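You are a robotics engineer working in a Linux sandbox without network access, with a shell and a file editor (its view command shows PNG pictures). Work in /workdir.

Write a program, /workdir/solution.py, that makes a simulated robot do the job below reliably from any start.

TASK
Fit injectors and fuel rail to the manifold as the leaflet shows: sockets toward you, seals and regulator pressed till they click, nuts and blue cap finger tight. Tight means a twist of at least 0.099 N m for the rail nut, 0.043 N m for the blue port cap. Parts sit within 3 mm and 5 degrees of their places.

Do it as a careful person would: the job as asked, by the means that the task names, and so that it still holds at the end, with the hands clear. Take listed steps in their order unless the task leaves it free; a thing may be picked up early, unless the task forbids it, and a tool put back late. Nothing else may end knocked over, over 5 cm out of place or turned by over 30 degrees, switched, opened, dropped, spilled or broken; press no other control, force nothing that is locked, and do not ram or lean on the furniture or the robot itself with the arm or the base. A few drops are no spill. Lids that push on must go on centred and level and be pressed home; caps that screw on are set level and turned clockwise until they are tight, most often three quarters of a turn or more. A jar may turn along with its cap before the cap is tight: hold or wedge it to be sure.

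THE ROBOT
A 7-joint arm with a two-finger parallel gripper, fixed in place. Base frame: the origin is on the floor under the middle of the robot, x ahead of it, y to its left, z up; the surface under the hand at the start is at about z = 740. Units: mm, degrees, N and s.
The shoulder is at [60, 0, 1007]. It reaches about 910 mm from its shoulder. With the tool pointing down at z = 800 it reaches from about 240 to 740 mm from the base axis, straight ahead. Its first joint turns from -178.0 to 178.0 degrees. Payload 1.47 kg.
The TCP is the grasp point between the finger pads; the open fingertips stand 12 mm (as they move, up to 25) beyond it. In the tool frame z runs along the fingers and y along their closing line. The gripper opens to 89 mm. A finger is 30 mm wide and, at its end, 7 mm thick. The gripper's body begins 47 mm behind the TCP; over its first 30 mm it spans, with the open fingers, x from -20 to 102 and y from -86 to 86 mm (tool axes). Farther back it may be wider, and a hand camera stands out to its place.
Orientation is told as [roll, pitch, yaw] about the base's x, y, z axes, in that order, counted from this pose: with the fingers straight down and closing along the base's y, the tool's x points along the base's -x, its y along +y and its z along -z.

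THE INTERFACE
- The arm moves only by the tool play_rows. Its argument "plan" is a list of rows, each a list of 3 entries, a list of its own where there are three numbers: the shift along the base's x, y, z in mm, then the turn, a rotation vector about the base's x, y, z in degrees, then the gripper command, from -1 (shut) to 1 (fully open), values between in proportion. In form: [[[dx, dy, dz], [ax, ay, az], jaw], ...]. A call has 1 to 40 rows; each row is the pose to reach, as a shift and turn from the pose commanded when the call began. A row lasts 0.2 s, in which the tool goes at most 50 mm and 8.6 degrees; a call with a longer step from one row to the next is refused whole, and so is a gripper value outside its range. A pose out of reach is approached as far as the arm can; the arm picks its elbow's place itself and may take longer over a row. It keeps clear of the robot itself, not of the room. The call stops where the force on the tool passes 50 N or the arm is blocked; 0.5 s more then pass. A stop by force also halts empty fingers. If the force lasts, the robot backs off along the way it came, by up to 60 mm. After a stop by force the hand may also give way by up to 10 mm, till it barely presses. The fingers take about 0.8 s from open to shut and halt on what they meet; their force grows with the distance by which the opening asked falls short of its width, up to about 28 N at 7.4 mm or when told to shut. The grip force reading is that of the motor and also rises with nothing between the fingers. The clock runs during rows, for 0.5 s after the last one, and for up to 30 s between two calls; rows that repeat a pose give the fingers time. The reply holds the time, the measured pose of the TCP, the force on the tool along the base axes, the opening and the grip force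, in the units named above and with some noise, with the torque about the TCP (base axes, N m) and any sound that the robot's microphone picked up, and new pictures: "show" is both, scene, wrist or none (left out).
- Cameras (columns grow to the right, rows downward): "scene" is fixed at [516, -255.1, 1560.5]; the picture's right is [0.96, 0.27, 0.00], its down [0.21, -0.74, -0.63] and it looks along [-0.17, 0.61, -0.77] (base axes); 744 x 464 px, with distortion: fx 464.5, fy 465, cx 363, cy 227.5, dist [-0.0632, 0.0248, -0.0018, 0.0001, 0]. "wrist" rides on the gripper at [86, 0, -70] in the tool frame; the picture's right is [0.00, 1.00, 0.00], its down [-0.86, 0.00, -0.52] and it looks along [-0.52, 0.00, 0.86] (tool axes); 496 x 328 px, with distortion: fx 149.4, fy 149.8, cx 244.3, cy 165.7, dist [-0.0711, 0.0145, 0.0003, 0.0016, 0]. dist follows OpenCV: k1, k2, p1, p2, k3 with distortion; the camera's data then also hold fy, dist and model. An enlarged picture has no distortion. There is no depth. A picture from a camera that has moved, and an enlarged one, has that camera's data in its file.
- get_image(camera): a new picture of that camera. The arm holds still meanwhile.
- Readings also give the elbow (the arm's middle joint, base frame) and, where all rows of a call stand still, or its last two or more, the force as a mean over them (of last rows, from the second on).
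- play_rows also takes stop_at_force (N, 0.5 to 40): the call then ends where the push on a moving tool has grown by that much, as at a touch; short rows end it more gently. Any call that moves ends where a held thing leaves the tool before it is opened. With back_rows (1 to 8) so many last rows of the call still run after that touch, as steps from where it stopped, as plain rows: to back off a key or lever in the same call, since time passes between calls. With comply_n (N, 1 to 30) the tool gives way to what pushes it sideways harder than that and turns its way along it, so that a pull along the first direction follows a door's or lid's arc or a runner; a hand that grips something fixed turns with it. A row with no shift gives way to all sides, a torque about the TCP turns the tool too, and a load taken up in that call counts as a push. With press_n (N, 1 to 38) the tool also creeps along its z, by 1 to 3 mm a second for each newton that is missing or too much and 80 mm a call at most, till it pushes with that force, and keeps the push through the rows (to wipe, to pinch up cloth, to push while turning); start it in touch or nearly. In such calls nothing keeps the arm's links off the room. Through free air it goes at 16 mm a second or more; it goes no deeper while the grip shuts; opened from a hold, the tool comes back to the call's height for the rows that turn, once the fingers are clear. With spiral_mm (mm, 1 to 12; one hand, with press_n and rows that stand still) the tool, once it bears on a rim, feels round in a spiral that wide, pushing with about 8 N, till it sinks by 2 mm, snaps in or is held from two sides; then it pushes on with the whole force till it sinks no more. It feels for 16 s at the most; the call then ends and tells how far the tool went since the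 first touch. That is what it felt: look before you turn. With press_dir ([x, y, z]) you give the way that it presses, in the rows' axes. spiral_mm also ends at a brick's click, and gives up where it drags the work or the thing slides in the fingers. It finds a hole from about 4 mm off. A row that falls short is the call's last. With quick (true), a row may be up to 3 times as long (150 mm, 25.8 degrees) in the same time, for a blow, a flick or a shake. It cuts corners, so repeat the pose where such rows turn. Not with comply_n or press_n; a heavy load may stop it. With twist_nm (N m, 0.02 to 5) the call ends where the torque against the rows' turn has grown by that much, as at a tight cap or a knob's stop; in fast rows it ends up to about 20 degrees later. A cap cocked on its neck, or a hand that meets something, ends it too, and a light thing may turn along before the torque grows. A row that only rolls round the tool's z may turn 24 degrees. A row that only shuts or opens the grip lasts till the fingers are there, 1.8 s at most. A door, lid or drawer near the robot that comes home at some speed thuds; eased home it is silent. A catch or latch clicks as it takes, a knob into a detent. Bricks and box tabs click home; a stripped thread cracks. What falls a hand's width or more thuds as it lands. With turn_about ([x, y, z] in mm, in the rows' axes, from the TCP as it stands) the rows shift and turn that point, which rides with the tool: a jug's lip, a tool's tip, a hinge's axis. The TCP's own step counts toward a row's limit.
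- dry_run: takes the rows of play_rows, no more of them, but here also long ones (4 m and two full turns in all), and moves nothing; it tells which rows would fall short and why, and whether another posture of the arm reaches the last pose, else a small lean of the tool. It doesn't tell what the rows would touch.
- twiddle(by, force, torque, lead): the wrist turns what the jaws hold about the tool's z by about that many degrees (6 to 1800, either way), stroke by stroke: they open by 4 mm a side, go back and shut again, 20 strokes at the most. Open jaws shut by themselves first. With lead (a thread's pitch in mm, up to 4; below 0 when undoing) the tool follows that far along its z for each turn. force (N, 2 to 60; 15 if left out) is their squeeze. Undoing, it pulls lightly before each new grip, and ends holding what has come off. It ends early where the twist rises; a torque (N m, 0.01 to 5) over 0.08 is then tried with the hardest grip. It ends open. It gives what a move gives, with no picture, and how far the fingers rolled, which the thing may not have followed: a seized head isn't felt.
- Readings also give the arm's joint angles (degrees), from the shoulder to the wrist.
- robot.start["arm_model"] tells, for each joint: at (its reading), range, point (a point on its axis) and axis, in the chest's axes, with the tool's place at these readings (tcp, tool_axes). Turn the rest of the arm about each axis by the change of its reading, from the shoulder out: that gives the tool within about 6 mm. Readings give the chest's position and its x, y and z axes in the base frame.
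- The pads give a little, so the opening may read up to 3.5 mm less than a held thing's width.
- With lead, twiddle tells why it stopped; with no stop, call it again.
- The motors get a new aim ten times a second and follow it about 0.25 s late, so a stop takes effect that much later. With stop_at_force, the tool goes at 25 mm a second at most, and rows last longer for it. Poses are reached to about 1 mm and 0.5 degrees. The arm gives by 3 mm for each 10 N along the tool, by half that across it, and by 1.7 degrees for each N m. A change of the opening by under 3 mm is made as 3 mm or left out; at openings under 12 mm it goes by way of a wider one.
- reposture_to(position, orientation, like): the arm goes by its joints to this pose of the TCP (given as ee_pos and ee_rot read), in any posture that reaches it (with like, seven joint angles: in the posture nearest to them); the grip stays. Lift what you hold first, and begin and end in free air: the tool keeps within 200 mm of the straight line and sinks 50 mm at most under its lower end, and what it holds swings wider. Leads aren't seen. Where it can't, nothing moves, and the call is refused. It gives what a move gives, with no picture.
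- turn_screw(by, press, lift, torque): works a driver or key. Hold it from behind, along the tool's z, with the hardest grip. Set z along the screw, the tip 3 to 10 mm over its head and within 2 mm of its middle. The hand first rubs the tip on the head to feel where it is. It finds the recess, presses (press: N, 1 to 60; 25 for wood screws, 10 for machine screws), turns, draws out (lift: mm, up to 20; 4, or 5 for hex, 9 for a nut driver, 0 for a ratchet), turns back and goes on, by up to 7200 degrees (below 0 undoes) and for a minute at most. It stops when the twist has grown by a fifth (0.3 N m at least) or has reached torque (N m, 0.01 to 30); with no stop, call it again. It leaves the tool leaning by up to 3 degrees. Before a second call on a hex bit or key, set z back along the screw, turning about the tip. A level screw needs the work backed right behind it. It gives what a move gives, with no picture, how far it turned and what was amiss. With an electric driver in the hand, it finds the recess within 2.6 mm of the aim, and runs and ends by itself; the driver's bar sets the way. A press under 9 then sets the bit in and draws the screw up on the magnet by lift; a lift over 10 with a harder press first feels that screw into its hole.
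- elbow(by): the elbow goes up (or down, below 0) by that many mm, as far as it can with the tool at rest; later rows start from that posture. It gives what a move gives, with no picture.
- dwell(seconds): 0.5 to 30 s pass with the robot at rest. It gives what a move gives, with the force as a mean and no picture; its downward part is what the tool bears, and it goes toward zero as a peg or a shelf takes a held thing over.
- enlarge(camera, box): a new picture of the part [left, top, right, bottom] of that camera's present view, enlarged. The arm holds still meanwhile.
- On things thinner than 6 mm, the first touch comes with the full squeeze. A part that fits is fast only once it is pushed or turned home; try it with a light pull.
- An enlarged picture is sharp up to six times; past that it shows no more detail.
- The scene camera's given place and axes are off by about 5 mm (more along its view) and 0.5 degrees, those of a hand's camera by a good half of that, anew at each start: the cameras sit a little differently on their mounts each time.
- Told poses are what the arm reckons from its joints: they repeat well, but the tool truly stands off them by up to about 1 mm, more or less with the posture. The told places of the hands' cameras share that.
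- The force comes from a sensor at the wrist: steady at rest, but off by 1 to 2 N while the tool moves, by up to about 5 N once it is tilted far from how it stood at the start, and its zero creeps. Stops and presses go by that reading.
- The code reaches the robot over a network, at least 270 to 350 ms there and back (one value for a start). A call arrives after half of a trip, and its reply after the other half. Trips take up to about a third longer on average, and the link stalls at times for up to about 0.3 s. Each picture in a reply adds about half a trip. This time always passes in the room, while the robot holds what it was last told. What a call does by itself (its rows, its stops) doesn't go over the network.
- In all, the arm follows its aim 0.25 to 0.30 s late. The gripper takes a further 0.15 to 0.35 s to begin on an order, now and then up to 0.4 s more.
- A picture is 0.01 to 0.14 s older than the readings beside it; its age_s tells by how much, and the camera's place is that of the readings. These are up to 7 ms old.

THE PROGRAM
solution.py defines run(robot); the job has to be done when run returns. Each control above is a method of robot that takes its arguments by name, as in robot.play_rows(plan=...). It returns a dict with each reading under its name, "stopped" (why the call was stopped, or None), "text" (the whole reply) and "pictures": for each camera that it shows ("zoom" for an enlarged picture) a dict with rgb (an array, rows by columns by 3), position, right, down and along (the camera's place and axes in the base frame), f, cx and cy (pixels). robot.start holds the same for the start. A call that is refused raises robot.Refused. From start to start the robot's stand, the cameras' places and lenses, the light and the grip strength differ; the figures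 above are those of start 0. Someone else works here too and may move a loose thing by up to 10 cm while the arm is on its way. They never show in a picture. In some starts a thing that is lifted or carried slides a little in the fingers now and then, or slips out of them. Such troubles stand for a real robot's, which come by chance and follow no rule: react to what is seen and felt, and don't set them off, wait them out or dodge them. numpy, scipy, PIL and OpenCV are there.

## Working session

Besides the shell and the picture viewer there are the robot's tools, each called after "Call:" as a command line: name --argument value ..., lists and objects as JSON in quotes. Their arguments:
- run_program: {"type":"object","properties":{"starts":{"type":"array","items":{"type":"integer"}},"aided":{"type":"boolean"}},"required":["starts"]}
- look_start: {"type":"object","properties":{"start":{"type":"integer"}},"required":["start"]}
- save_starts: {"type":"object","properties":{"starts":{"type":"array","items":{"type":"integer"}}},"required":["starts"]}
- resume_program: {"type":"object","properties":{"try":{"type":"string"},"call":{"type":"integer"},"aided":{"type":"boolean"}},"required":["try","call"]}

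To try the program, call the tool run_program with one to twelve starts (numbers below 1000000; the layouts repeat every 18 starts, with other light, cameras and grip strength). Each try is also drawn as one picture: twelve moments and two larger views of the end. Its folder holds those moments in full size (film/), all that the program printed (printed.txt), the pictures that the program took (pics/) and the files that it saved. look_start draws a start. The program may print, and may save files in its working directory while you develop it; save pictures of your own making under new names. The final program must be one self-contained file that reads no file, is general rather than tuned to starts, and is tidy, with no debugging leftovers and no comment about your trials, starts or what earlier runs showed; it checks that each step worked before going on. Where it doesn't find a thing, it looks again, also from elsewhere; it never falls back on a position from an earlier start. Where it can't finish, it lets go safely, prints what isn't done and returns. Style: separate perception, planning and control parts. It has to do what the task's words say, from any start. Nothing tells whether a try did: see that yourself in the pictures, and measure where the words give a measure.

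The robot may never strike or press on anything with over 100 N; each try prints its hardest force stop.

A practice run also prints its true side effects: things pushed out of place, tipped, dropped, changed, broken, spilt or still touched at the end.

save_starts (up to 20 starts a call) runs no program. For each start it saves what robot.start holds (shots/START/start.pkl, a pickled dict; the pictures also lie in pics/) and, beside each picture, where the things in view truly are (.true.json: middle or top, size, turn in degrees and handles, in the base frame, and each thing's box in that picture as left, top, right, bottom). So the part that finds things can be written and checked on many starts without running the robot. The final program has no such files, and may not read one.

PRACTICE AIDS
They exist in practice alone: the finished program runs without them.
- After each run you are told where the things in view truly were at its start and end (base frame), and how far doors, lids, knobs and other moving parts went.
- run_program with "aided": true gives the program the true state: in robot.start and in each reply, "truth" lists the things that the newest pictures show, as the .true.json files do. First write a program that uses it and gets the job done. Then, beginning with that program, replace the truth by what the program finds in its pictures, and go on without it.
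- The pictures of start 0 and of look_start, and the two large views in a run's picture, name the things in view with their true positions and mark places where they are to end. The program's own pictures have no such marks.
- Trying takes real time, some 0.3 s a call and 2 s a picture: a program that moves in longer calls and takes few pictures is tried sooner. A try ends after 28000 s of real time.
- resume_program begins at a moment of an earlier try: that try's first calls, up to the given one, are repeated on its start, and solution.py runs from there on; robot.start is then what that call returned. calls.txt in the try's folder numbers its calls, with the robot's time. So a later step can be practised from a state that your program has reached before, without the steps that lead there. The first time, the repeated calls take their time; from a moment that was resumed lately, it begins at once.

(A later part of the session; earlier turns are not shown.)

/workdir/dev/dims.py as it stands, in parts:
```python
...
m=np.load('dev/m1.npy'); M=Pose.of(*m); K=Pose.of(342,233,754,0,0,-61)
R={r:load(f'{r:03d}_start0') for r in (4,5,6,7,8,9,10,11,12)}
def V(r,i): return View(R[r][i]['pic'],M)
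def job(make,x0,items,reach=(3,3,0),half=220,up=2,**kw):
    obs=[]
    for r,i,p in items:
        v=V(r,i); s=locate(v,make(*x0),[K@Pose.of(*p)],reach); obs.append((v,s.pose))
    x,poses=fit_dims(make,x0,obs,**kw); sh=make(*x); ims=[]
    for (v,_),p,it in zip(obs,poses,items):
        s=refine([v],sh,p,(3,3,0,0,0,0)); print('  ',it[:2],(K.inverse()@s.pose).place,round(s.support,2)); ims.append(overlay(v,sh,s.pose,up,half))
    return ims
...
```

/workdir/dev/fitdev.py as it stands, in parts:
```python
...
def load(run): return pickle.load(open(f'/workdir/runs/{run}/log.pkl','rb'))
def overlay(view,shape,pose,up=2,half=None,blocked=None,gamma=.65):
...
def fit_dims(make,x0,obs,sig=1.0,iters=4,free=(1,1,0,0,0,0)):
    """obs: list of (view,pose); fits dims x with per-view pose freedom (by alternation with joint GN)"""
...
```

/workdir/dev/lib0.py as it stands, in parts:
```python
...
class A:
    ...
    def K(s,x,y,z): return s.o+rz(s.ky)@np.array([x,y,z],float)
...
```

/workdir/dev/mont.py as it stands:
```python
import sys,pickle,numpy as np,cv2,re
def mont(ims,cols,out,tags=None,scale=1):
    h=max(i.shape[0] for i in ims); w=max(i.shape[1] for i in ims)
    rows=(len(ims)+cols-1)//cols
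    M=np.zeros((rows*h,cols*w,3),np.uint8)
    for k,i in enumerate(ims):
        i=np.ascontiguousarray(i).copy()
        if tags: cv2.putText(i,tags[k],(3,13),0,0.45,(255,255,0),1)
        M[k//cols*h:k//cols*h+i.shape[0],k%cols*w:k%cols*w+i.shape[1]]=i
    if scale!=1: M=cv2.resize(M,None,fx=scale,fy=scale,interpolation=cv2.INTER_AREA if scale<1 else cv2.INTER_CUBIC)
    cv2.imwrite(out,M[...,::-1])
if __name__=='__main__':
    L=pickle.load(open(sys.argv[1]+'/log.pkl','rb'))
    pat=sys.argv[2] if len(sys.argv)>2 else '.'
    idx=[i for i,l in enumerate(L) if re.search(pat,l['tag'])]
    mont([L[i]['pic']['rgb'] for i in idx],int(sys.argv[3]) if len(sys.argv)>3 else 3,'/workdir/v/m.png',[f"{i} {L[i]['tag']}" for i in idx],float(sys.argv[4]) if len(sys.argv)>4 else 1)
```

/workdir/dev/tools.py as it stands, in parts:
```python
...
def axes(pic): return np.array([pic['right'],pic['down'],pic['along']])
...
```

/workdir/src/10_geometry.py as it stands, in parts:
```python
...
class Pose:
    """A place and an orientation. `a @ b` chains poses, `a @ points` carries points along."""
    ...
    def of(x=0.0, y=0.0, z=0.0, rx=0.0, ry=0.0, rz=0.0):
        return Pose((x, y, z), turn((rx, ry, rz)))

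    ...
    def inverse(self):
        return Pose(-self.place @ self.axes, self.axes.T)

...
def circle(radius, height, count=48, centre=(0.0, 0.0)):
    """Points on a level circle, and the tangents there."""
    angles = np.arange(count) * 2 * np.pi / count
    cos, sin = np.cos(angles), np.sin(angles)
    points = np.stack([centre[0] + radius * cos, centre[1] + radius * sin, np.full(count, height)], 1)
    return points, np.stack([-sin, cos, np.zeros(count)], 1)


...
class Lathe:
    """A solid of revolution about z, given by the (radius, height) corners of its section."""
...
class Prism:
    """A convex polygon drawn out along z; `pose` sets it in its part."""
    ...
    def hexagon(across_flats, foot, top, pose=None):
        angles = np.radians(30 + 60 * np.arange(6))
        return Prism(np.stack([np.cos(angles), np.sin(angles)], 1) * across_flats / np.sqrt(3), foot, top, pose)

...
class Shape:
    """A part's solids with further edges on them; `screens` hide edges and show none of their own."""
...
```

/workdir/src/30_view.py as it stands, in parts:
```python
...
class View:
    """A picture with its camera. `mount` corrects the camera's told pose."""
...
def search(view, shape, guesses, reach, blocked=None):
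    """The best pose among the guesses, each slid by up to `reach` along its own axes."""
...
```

View /workdir/v/m.png

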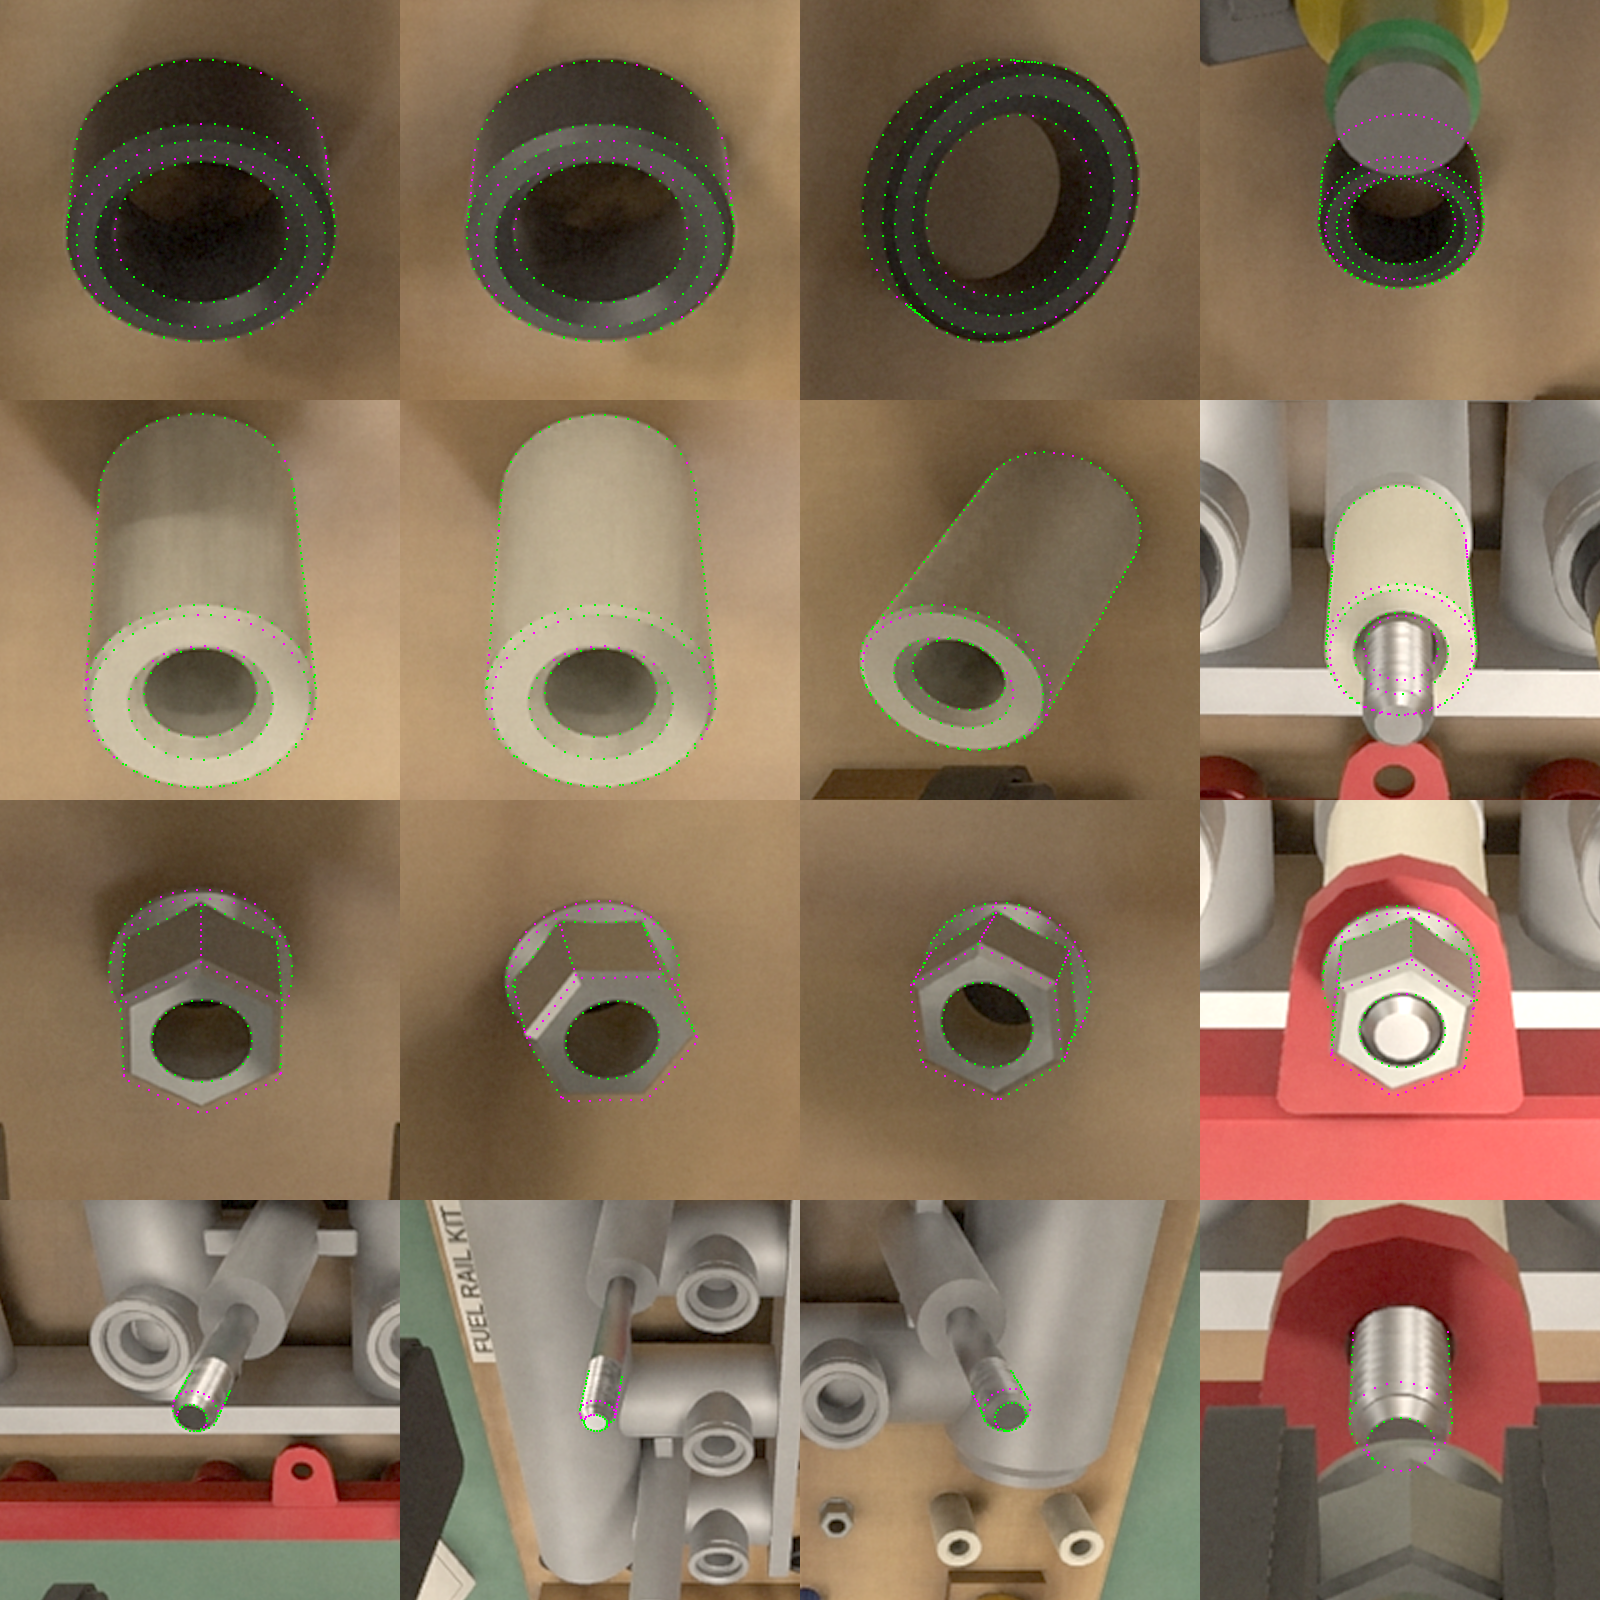

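```bash
cd /workdir && cat > an.py <<'E'
__name__='x'
exec(open('dev/dims.py').read())
L=[(10,0),(10,1),(10,3),(10,4),(10,6),(10,11),(5,10),(5,20),(5,29)]
mont([R[r][i]['pic']['rgb'] for r,i in L],3,'v/m.png',[str(x) for x in L],scale=1.3)
E
python3 an.py
```

```text
(no output)
```

View /workdir/v/m.png

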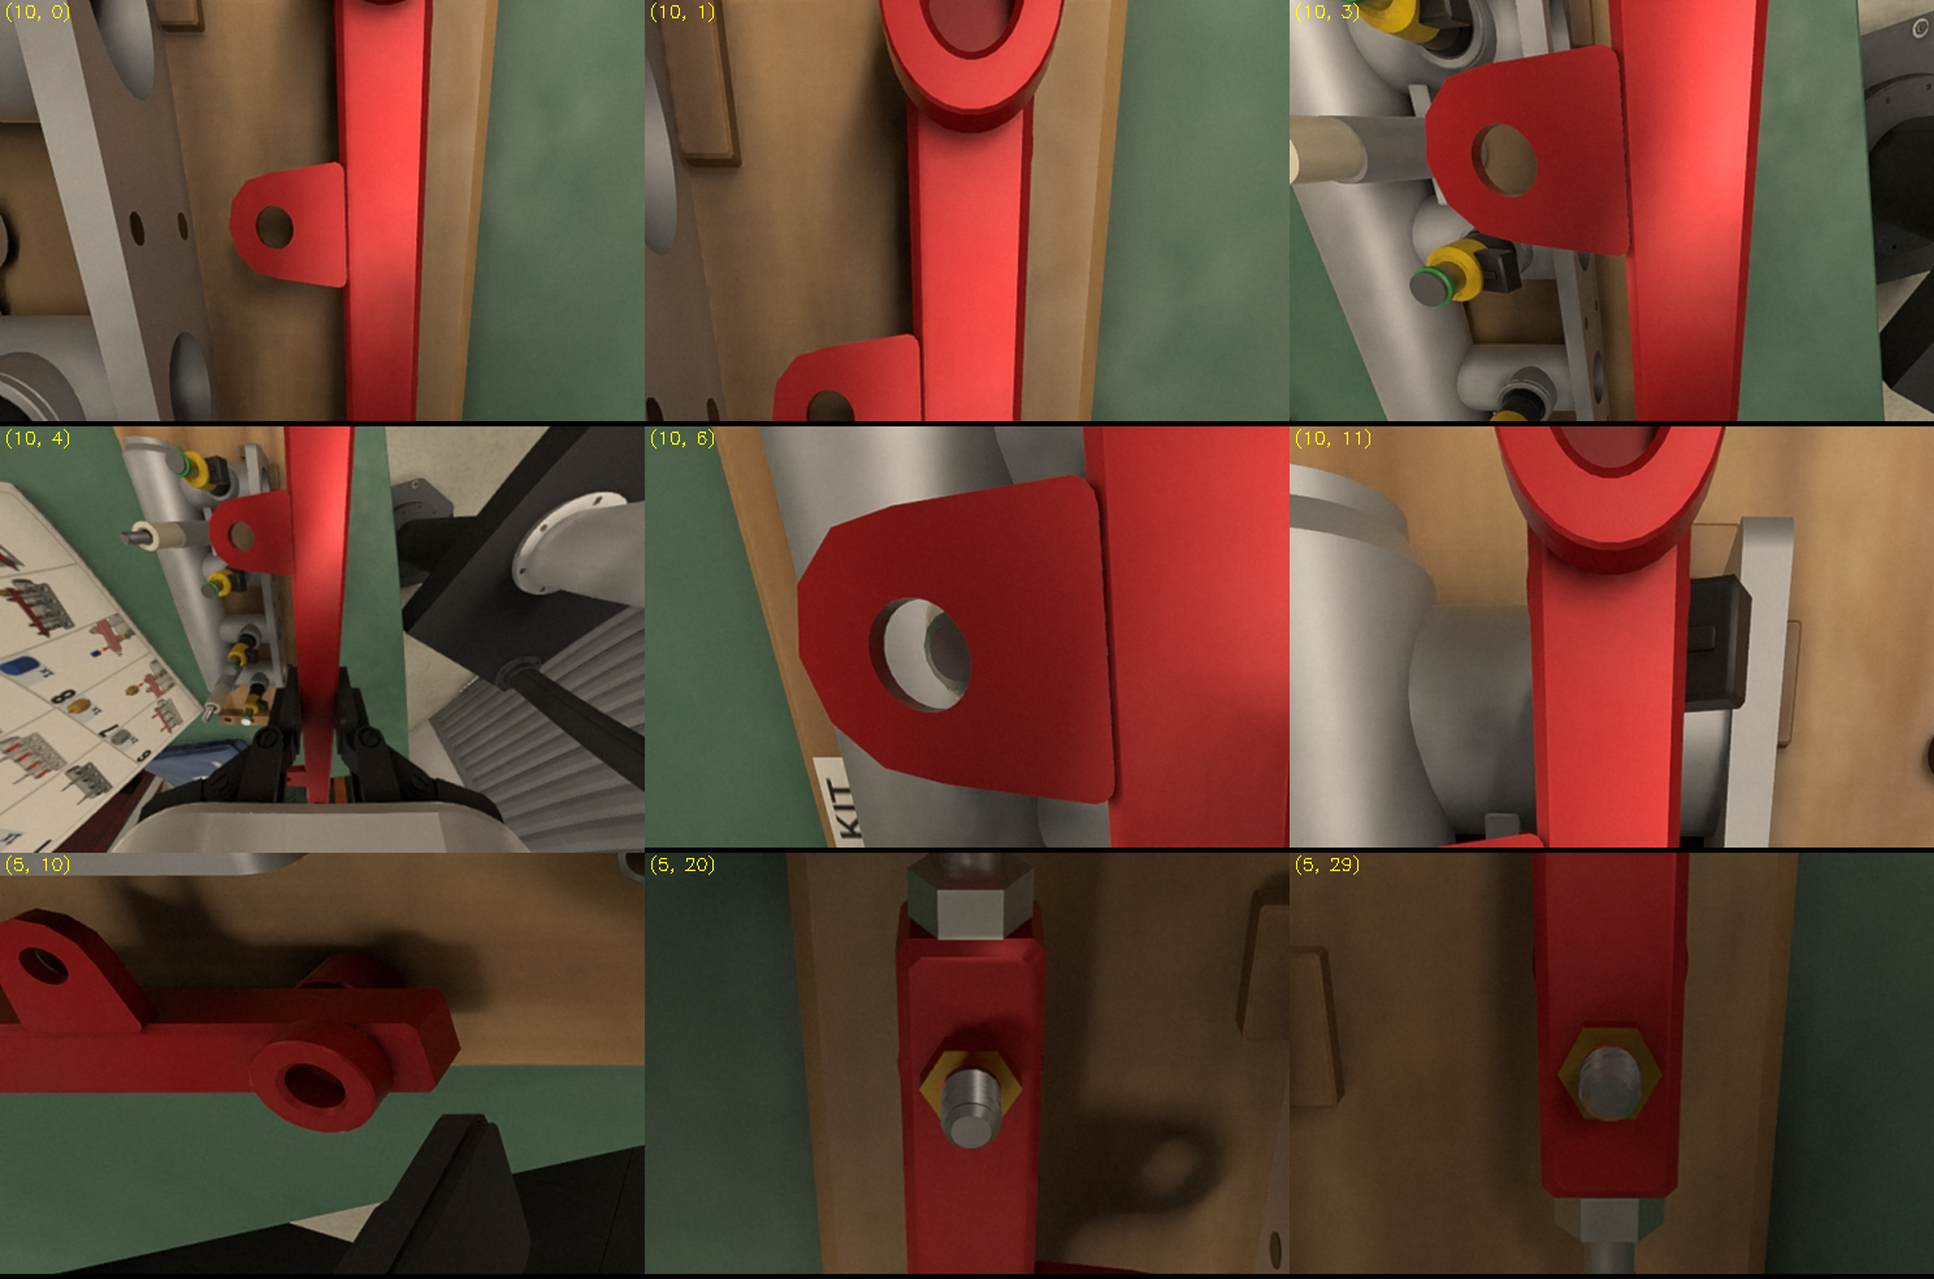

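```bash
cd /workdir && cat > an.py <<'E'
__name__='x'
exec(open('dev/dims.py').read())
ims=[]
def ear(x,bw,by,r,z0,z1):
    arc=[(x+r*np.cos(a),26+r*np.sin(a)) for a in np.radians(np.arange(0,181,36))]
    return Prism([(x-bw,by),(x+bw,by)]+arc,z0,z1)
def rail(bw,by,r,z1,rh,hw,c,zt,zb):
    tube=Prism([(hw,zb+c),(hw,zt-c),(hw-c,zt),(c-hw,zt),(-hw,zt-c),(-hw,zb+c),(c-hw,zb),(hw-c,zb)],-156,156,Pose(axes=[[0,0,1],[1,0,0],[0,1,0]]))
    return Shape(tube,ear(84,bw,by,r,27,z1),ear(-84,bw,by,r,27,z1),edges=[circle(rh,z1,40,(x,26)) for x in (-84,84)])
def job2(make,x0,items,reach=(3,3,0),**kw):
    obs=[]
    for r,i,p in items:
        v=V(r,i); s=search(v,make(*x0),[K@Pose.of(*p)],reach); obs.append((v,s))
    x,poses=fit_dims(make,x0,obs,**kw); sh=make(*x); ims=[]
    for (v,_),p,it in zip(obs,poses,items):
        print('  ',it[:2],(K.inverse()@p).place,round((K.inverse()@p).heading,2)); ims.append(overlay(v,sh,p,1))
    return ims
ims+=job2(rail,[13,9,11,32,4.4,10,1.5,29,9],[(10,0,(0,-13,0)),(10,1,(0,-13,0)),(10,3,(0,-13,173.5)),(10,6,(0.3,78.4,131.5)),(5,10,(0,-13,0)),(11,4,(0,77.4,109)),(12,9,(0,78,109)),(10,11,(0,77.4,109))],free=(1,1,0,0,0,1),iters=6)
def sock(ro,rc,zc,ri,rh,zh): return Shape(Lathe((0,-9),(ro,-9),(ro,zc),(rc,0),(ri,0),(rh,zh),(rh,-8),(0,-8),plain=(-8,-9)))
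ims+=[cv2.resize(i,None,fx=.5,fy=.5) for i in job(sock,[13.5,12.7,-.8,8,6.5,-1.5],[(5,10,(136,-13,42)),(11,9,(136,77.4,151)),(12,0,(136,77.4,151))],half=300)]
def port(r,rt,zc,af,zh): return Shape(Lathe((0,zh),(r,zh),(r,zc),(rt,0),(0,0),plain=(zh,)),Prism.hexagon(af,-17,zh))
ims+=[cv2.resize(i,None,fx=.5,fy=.5) for i in job(port,[4,2.6,-2.5,12,-12],[(5,20,(-136,-13,46.5)),(5,29,(-136,-13,46.5)),(12,9,(-136,78,155.5)),(5,27,(-136,-13,46.5))],half=300)]
mont(ims,4,'v/m.png',scale=1)
E
python3 an.py
```

```text
dims [13.28, 8.91, 11.07, 33.09, 4.56, 10.06, 1.78, 32.15, 12.37] res 0.26 2446
   (10, 0) [ -0.83 -13.32   0.  ] -0.39
   (10, 1) [ -0.86 -13.45   0.  ] -0.35
   (10, 3) [ -0.9  -13.23 173.5 ] -0.29
   (10, 6) [ -0.94  77.96 131.5 ] -0.21
   (5, 10) [  0.22 -12.81   0.  ] -0.56
   (11, 4) [ -0.39  78.2  109.  ] -0.5
   (12, 9) [  0.6   76.28 109.  ] -0.09
   (10, 11) [ -0.5   78.51 109.  ] -0.53
dims [12.75, 12.75, -0.02, 7.45, 6.11, -0.75] res 0.3 452
   (5, 10) [136.15 -12.99  42.  ] 0.76
   (11, 9) [135.57  77.08 151.  ] 0.44
   (12, 0) [135.42  77.13 151.  ] 0.5
dims [4.03, 2.57, -4.34, 12.52, -12.92] res 0.26 344
   (5, 20) [-133.68  -13.22   46.5 ] 0.52
   (5, 29) [-137.14  -12.93   46.5 ] 0.67
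   (12, 9) [-135.8    76.65  155.5 ] 0.44
   (5, 27) [-133.7   -16.02   46.5 ] 0.55
```

View /workdir/v/m.png

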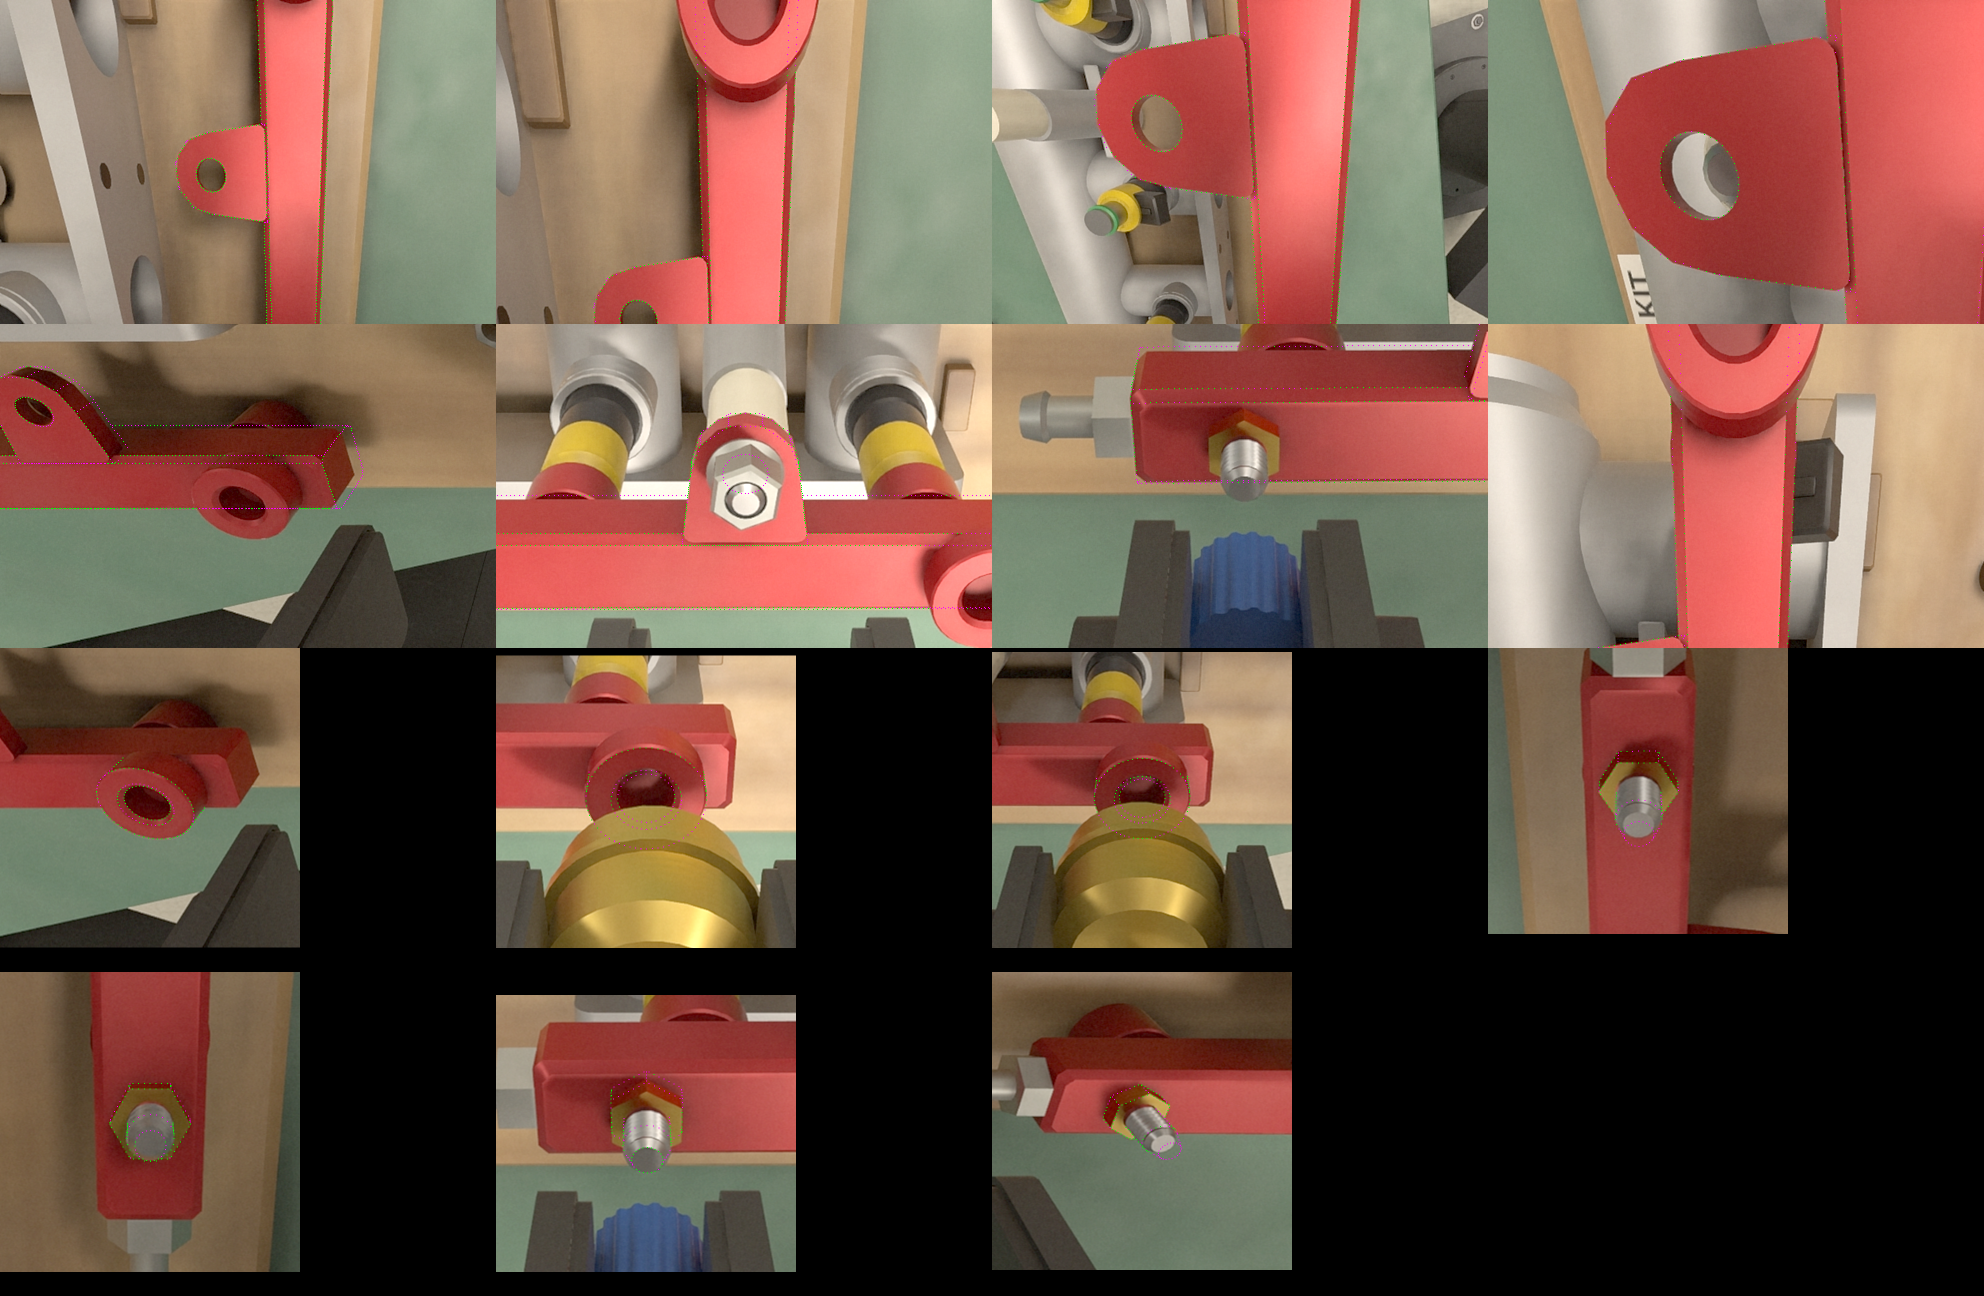

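```bash
cd /workdir && cat > an.py <<'E'
exec(open('src/10_geometry.py').read()+open('src/30_view.py').read()+open('dev/fitdev.py').read())
import json
for n in range(18):
    s=pickle.load(open(f'shots/{n}/start.pkl','rb')); w=s['pictures']['wrist']; c=s['pictures']['scene']
    T=Pose(s['ee_pos'],Rotation.from_euler('xyz',s['ee_rot'],degrees=True).as_matrix()@np.diag([-1,1,-1]))
    m=T.inverse()@View(w).told
    t=json.load(open(f'shots/{n}/pics/000_scene.true.json')); t=t if isinstance(t,list) else t['things']
    r=[x for x in t if 'red' in x['name']]
    print(n,m.place,m.axes[:,2],w['f'],w['rgb'].shape[:2],'scene',c['position'],c['f'],s['ee_pos'],s['ee_rot'],s['joint angles'],r and (r[0]['centre'],r[0]['yaw']))
ims=[pickle.load(open(f'shots/{n}/start.pkl','rb'))['pictures']['scene']['rgb'] for n in range(18)]
mont(ims,4,'v/m.png',[str(i) for i in range(18)],scale=.65)
E
python3 an.py
```

```text
0 [ 86.8    0.13 -69.6 ] [-0.52 -0.    0.86] 149.4 (328, 496) scene [ 516.  -255.1 1560.5] 464.5 [125.2, 371.7, 1089.9] [-0.1, 0.0, -0.1] [79.7, -19.3, 0.3, 116.2, 0.1, 83.2, -99.9] ([342.0, 233.0, 777.0], -61.0)
1 [ 85.6   0.6 -69.7] [-0.52 -0.    0.86] 149.4 (328, 496) scene [ 240.2 -563.9 1608. ] 455.6 [394.7, -66.6, 1069.0] [0.0, 0.0, 0.0] [-94.2, -57.9, 48.8, 121.9, 40.4, 101.1, 126.4] ([371.0, -112.0, 777.0], -106.0)
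2 [ 85.6    0.68 -69.3 ] [-0.52 -0.    0.85] 149.4 (328, 496) scene [-164.8  273.9 1491.6] 591.6 [442.4, 44.7, 1117.0] [-0.1, 0.0, 0.0] [83.4, -37.3, -52.1, 108.1, -28.9, 96.2, -145.6] ([442.0, 233.0, 777.0], -61.0)
3 [ 85.9  -0.7 -69.6] [-0.52  0.    0.86] 149.4 (328, 496) scene [-235.8  473.2 1375.5] 591.6 [392.7, 362.1, 1071.4] [0.0, 0.0, 0.0] [46.1, 2.5, 1.3, 96.9, -0.1, 80.6, -132.5] ([441.0, 283.0, 777.0], -61.0)
4 [ 86.9    0.25 -69.6 ] [-0.52 -0.    0.86] 149.4 (328, 496) scene [ 499.2 -239.  1586.9] 468.8 [364.7, 389.8, 1089.9] [0.0, 0.0, -0.1] [51.7, 3.5, 0.3, 92.7, 0.0, 83.9, -127.9] ([392.0, 233.0, 777.0], -61.0)
5 [ 87.2   0.7 -69.5] [-0.52  0.    0.86] 149.4 (328, 496) scene [-195.7  555.8 1542.6] 591.6 [367.7, 134.9, 1105.2] [0.0, 0.0, 0.0] [68.4, -33.4, -31.2, 119.2, -16.6, 90.3, -138.5] ([342.0, 333.0, 777.0], -61.0)
6 [ 85.5  -0.5 -69.7] [-0.52 -0.    0.86] 149.4 (328, 496) scene [ 625.1 -238.4 1469.9] 475.2 [190.9, 473.0, 1058.0] [0.0, 0.0, 0.0] [74.0, 2.2, 0.5, 99.5, 0.0, 78.4, -105.4] ([442.0, 333.0, 777.0], -61.0)
7 [ 85.9    0.68 -69.4 ] [-0.52 -0.    0.86] 149.4 (328, 496) scene [-185.7  490.9 1528.9] 584.5 [358.5, 3.8, 1085.5] [-0.1, 0.0, 0.0] [76.8, -59.3, -41.1, 125.2, -35.6, 103.6, -136.7] ([342.0, 233.0, 777.0], -61.0)
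8 [ 85.38   0.38 -69.25] [-0.52 -0.    0.86] 149.4 (328, 496) scene [ 156.8 -537.3 1648.5] 486.1 [421.0, 329.0, 1073.7] [-0.1, -0.1, 0.0] [40.5, 1.8, 1.9, 97.3, -0.1, 80.9, -137.5] ([371.0, -112.0, 777.0], -106.0)
9 [ 86.18  -0.5  -69.55] [-0.52  0.    0.86] 149.4 (328, 496) scene [ 635.  -602.7 1704.3] 591.6 [346.0, 406.4, 1112.1] [0.0, -0.1, 0.0] [54.4, 4.5, 0.5, 87.8, -0.1, 87.6, -125.1] ([441.0, 233.0, 777.0], -61.0)
10 [ 87.1    0.15 -69.7 ] [-0.52 -0.    0.86] 149.4 (328, 496) scene [ 739.1 -506.7 1727.4] 591.6 [178.7, 422.6, 1055.8] [0.0, 0.0, -0.1] [73.7, -7.9, 0.6, 110.9, 0.1, 77.0, -105.7] ([442.0, 283.0, 777.0], -61.0)
11 [ 85.4    0.55 -69.2 ] [-0.52  0.    0.86] 149.4 (328, 496) scene [-124.7  315.2 1563.3] 591.6 [379.0, -21.9, 1100.7] [0.0, 0.0, -0.1] [72.7, -54.0, -43.1, 120.0, -34.5, 102.6, -144.5] ([392.0, 233.0, 777.0], -61.0)
12 [ 86.98   0.4  -69.85] [-0.52  0.    0.86] 149.4 (328, 496) scene [-227.   392.7 1533.9] 591.6 [423.4, 309.2, 1104.8] [0.0, -0.1, 0.0] [39.4, 0.2, 1.1, 94.0, 0.0, 85.7, -139.5] ([342.0, 333.0, 777.0], -61.0)
13 [ 86.3    0.75 -69.5 ] [-0.52 -0.    0.86] 149.4 (328, 496) scene [ 770.   -99.9 1556.8] 451.0 [389.8, 38.7, 1049.9] [0.0, 0.0, -0.1] [74.9, -49.0, -45.7, 127.9, -32.7, 90.8, -139.5] ([442.0, 333.0, 777.0], -61.0)
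14 [ 86.9   -0.05 -69.4 ] [-0.52  0.    0.86] 149.4 (328, 496) scene [-282.6  317.7 1399.1] 591.6 [417.1, 327.3, 1073.4] [0.0, 0.0, 0.1] [41.7, 1.0, 0.8, 98.3, 0.0, 80.7, -137.6] ([392.0, 233.0, 777.0], -61.0)
15 [ 85.7   -0.72 -69.6 ] [-0.52  0.    0.86] 149.4 (328, 496) scene [ 408.2 -163.1 1586.9] 479.8 [19.7, 470.5, 1044.6] [-0.1, 0.0, 0.0] [94.5, -1.4, 0.3, 105.7, 0.0, 75.8, -85.1] ([342.0, 333.0, 777.0], -61.0)
16 [ 87.4  -0.6 -69.1] [-0.52  0.    0.86] 149.4 (328, 496) scene [ 571.8 -191.  1535.4] 470.7 [303.9, 407.2, 1115.2] [0.0, 0.0, 0.0] [58.7, 0.1, 0.4, 92.4, 0.0, 87.5, -120.9] ([442.0, 333.0, 777.0], -61.0)
17 [ 86.3   -0.68 -69.7 ] [-0.52  0.    0.86] 149.4 (328, 496) scene [ 496.1 -559.6 1650. ] 591.6 [247.3, 383.1, 1089.9] [0.1, 0.0, 0.0] [63.2, -10.1, 0.7, 107.6, 0.1, 82.4, -116.1] ([442.0, 333.0, 777.0], -61.0)
```

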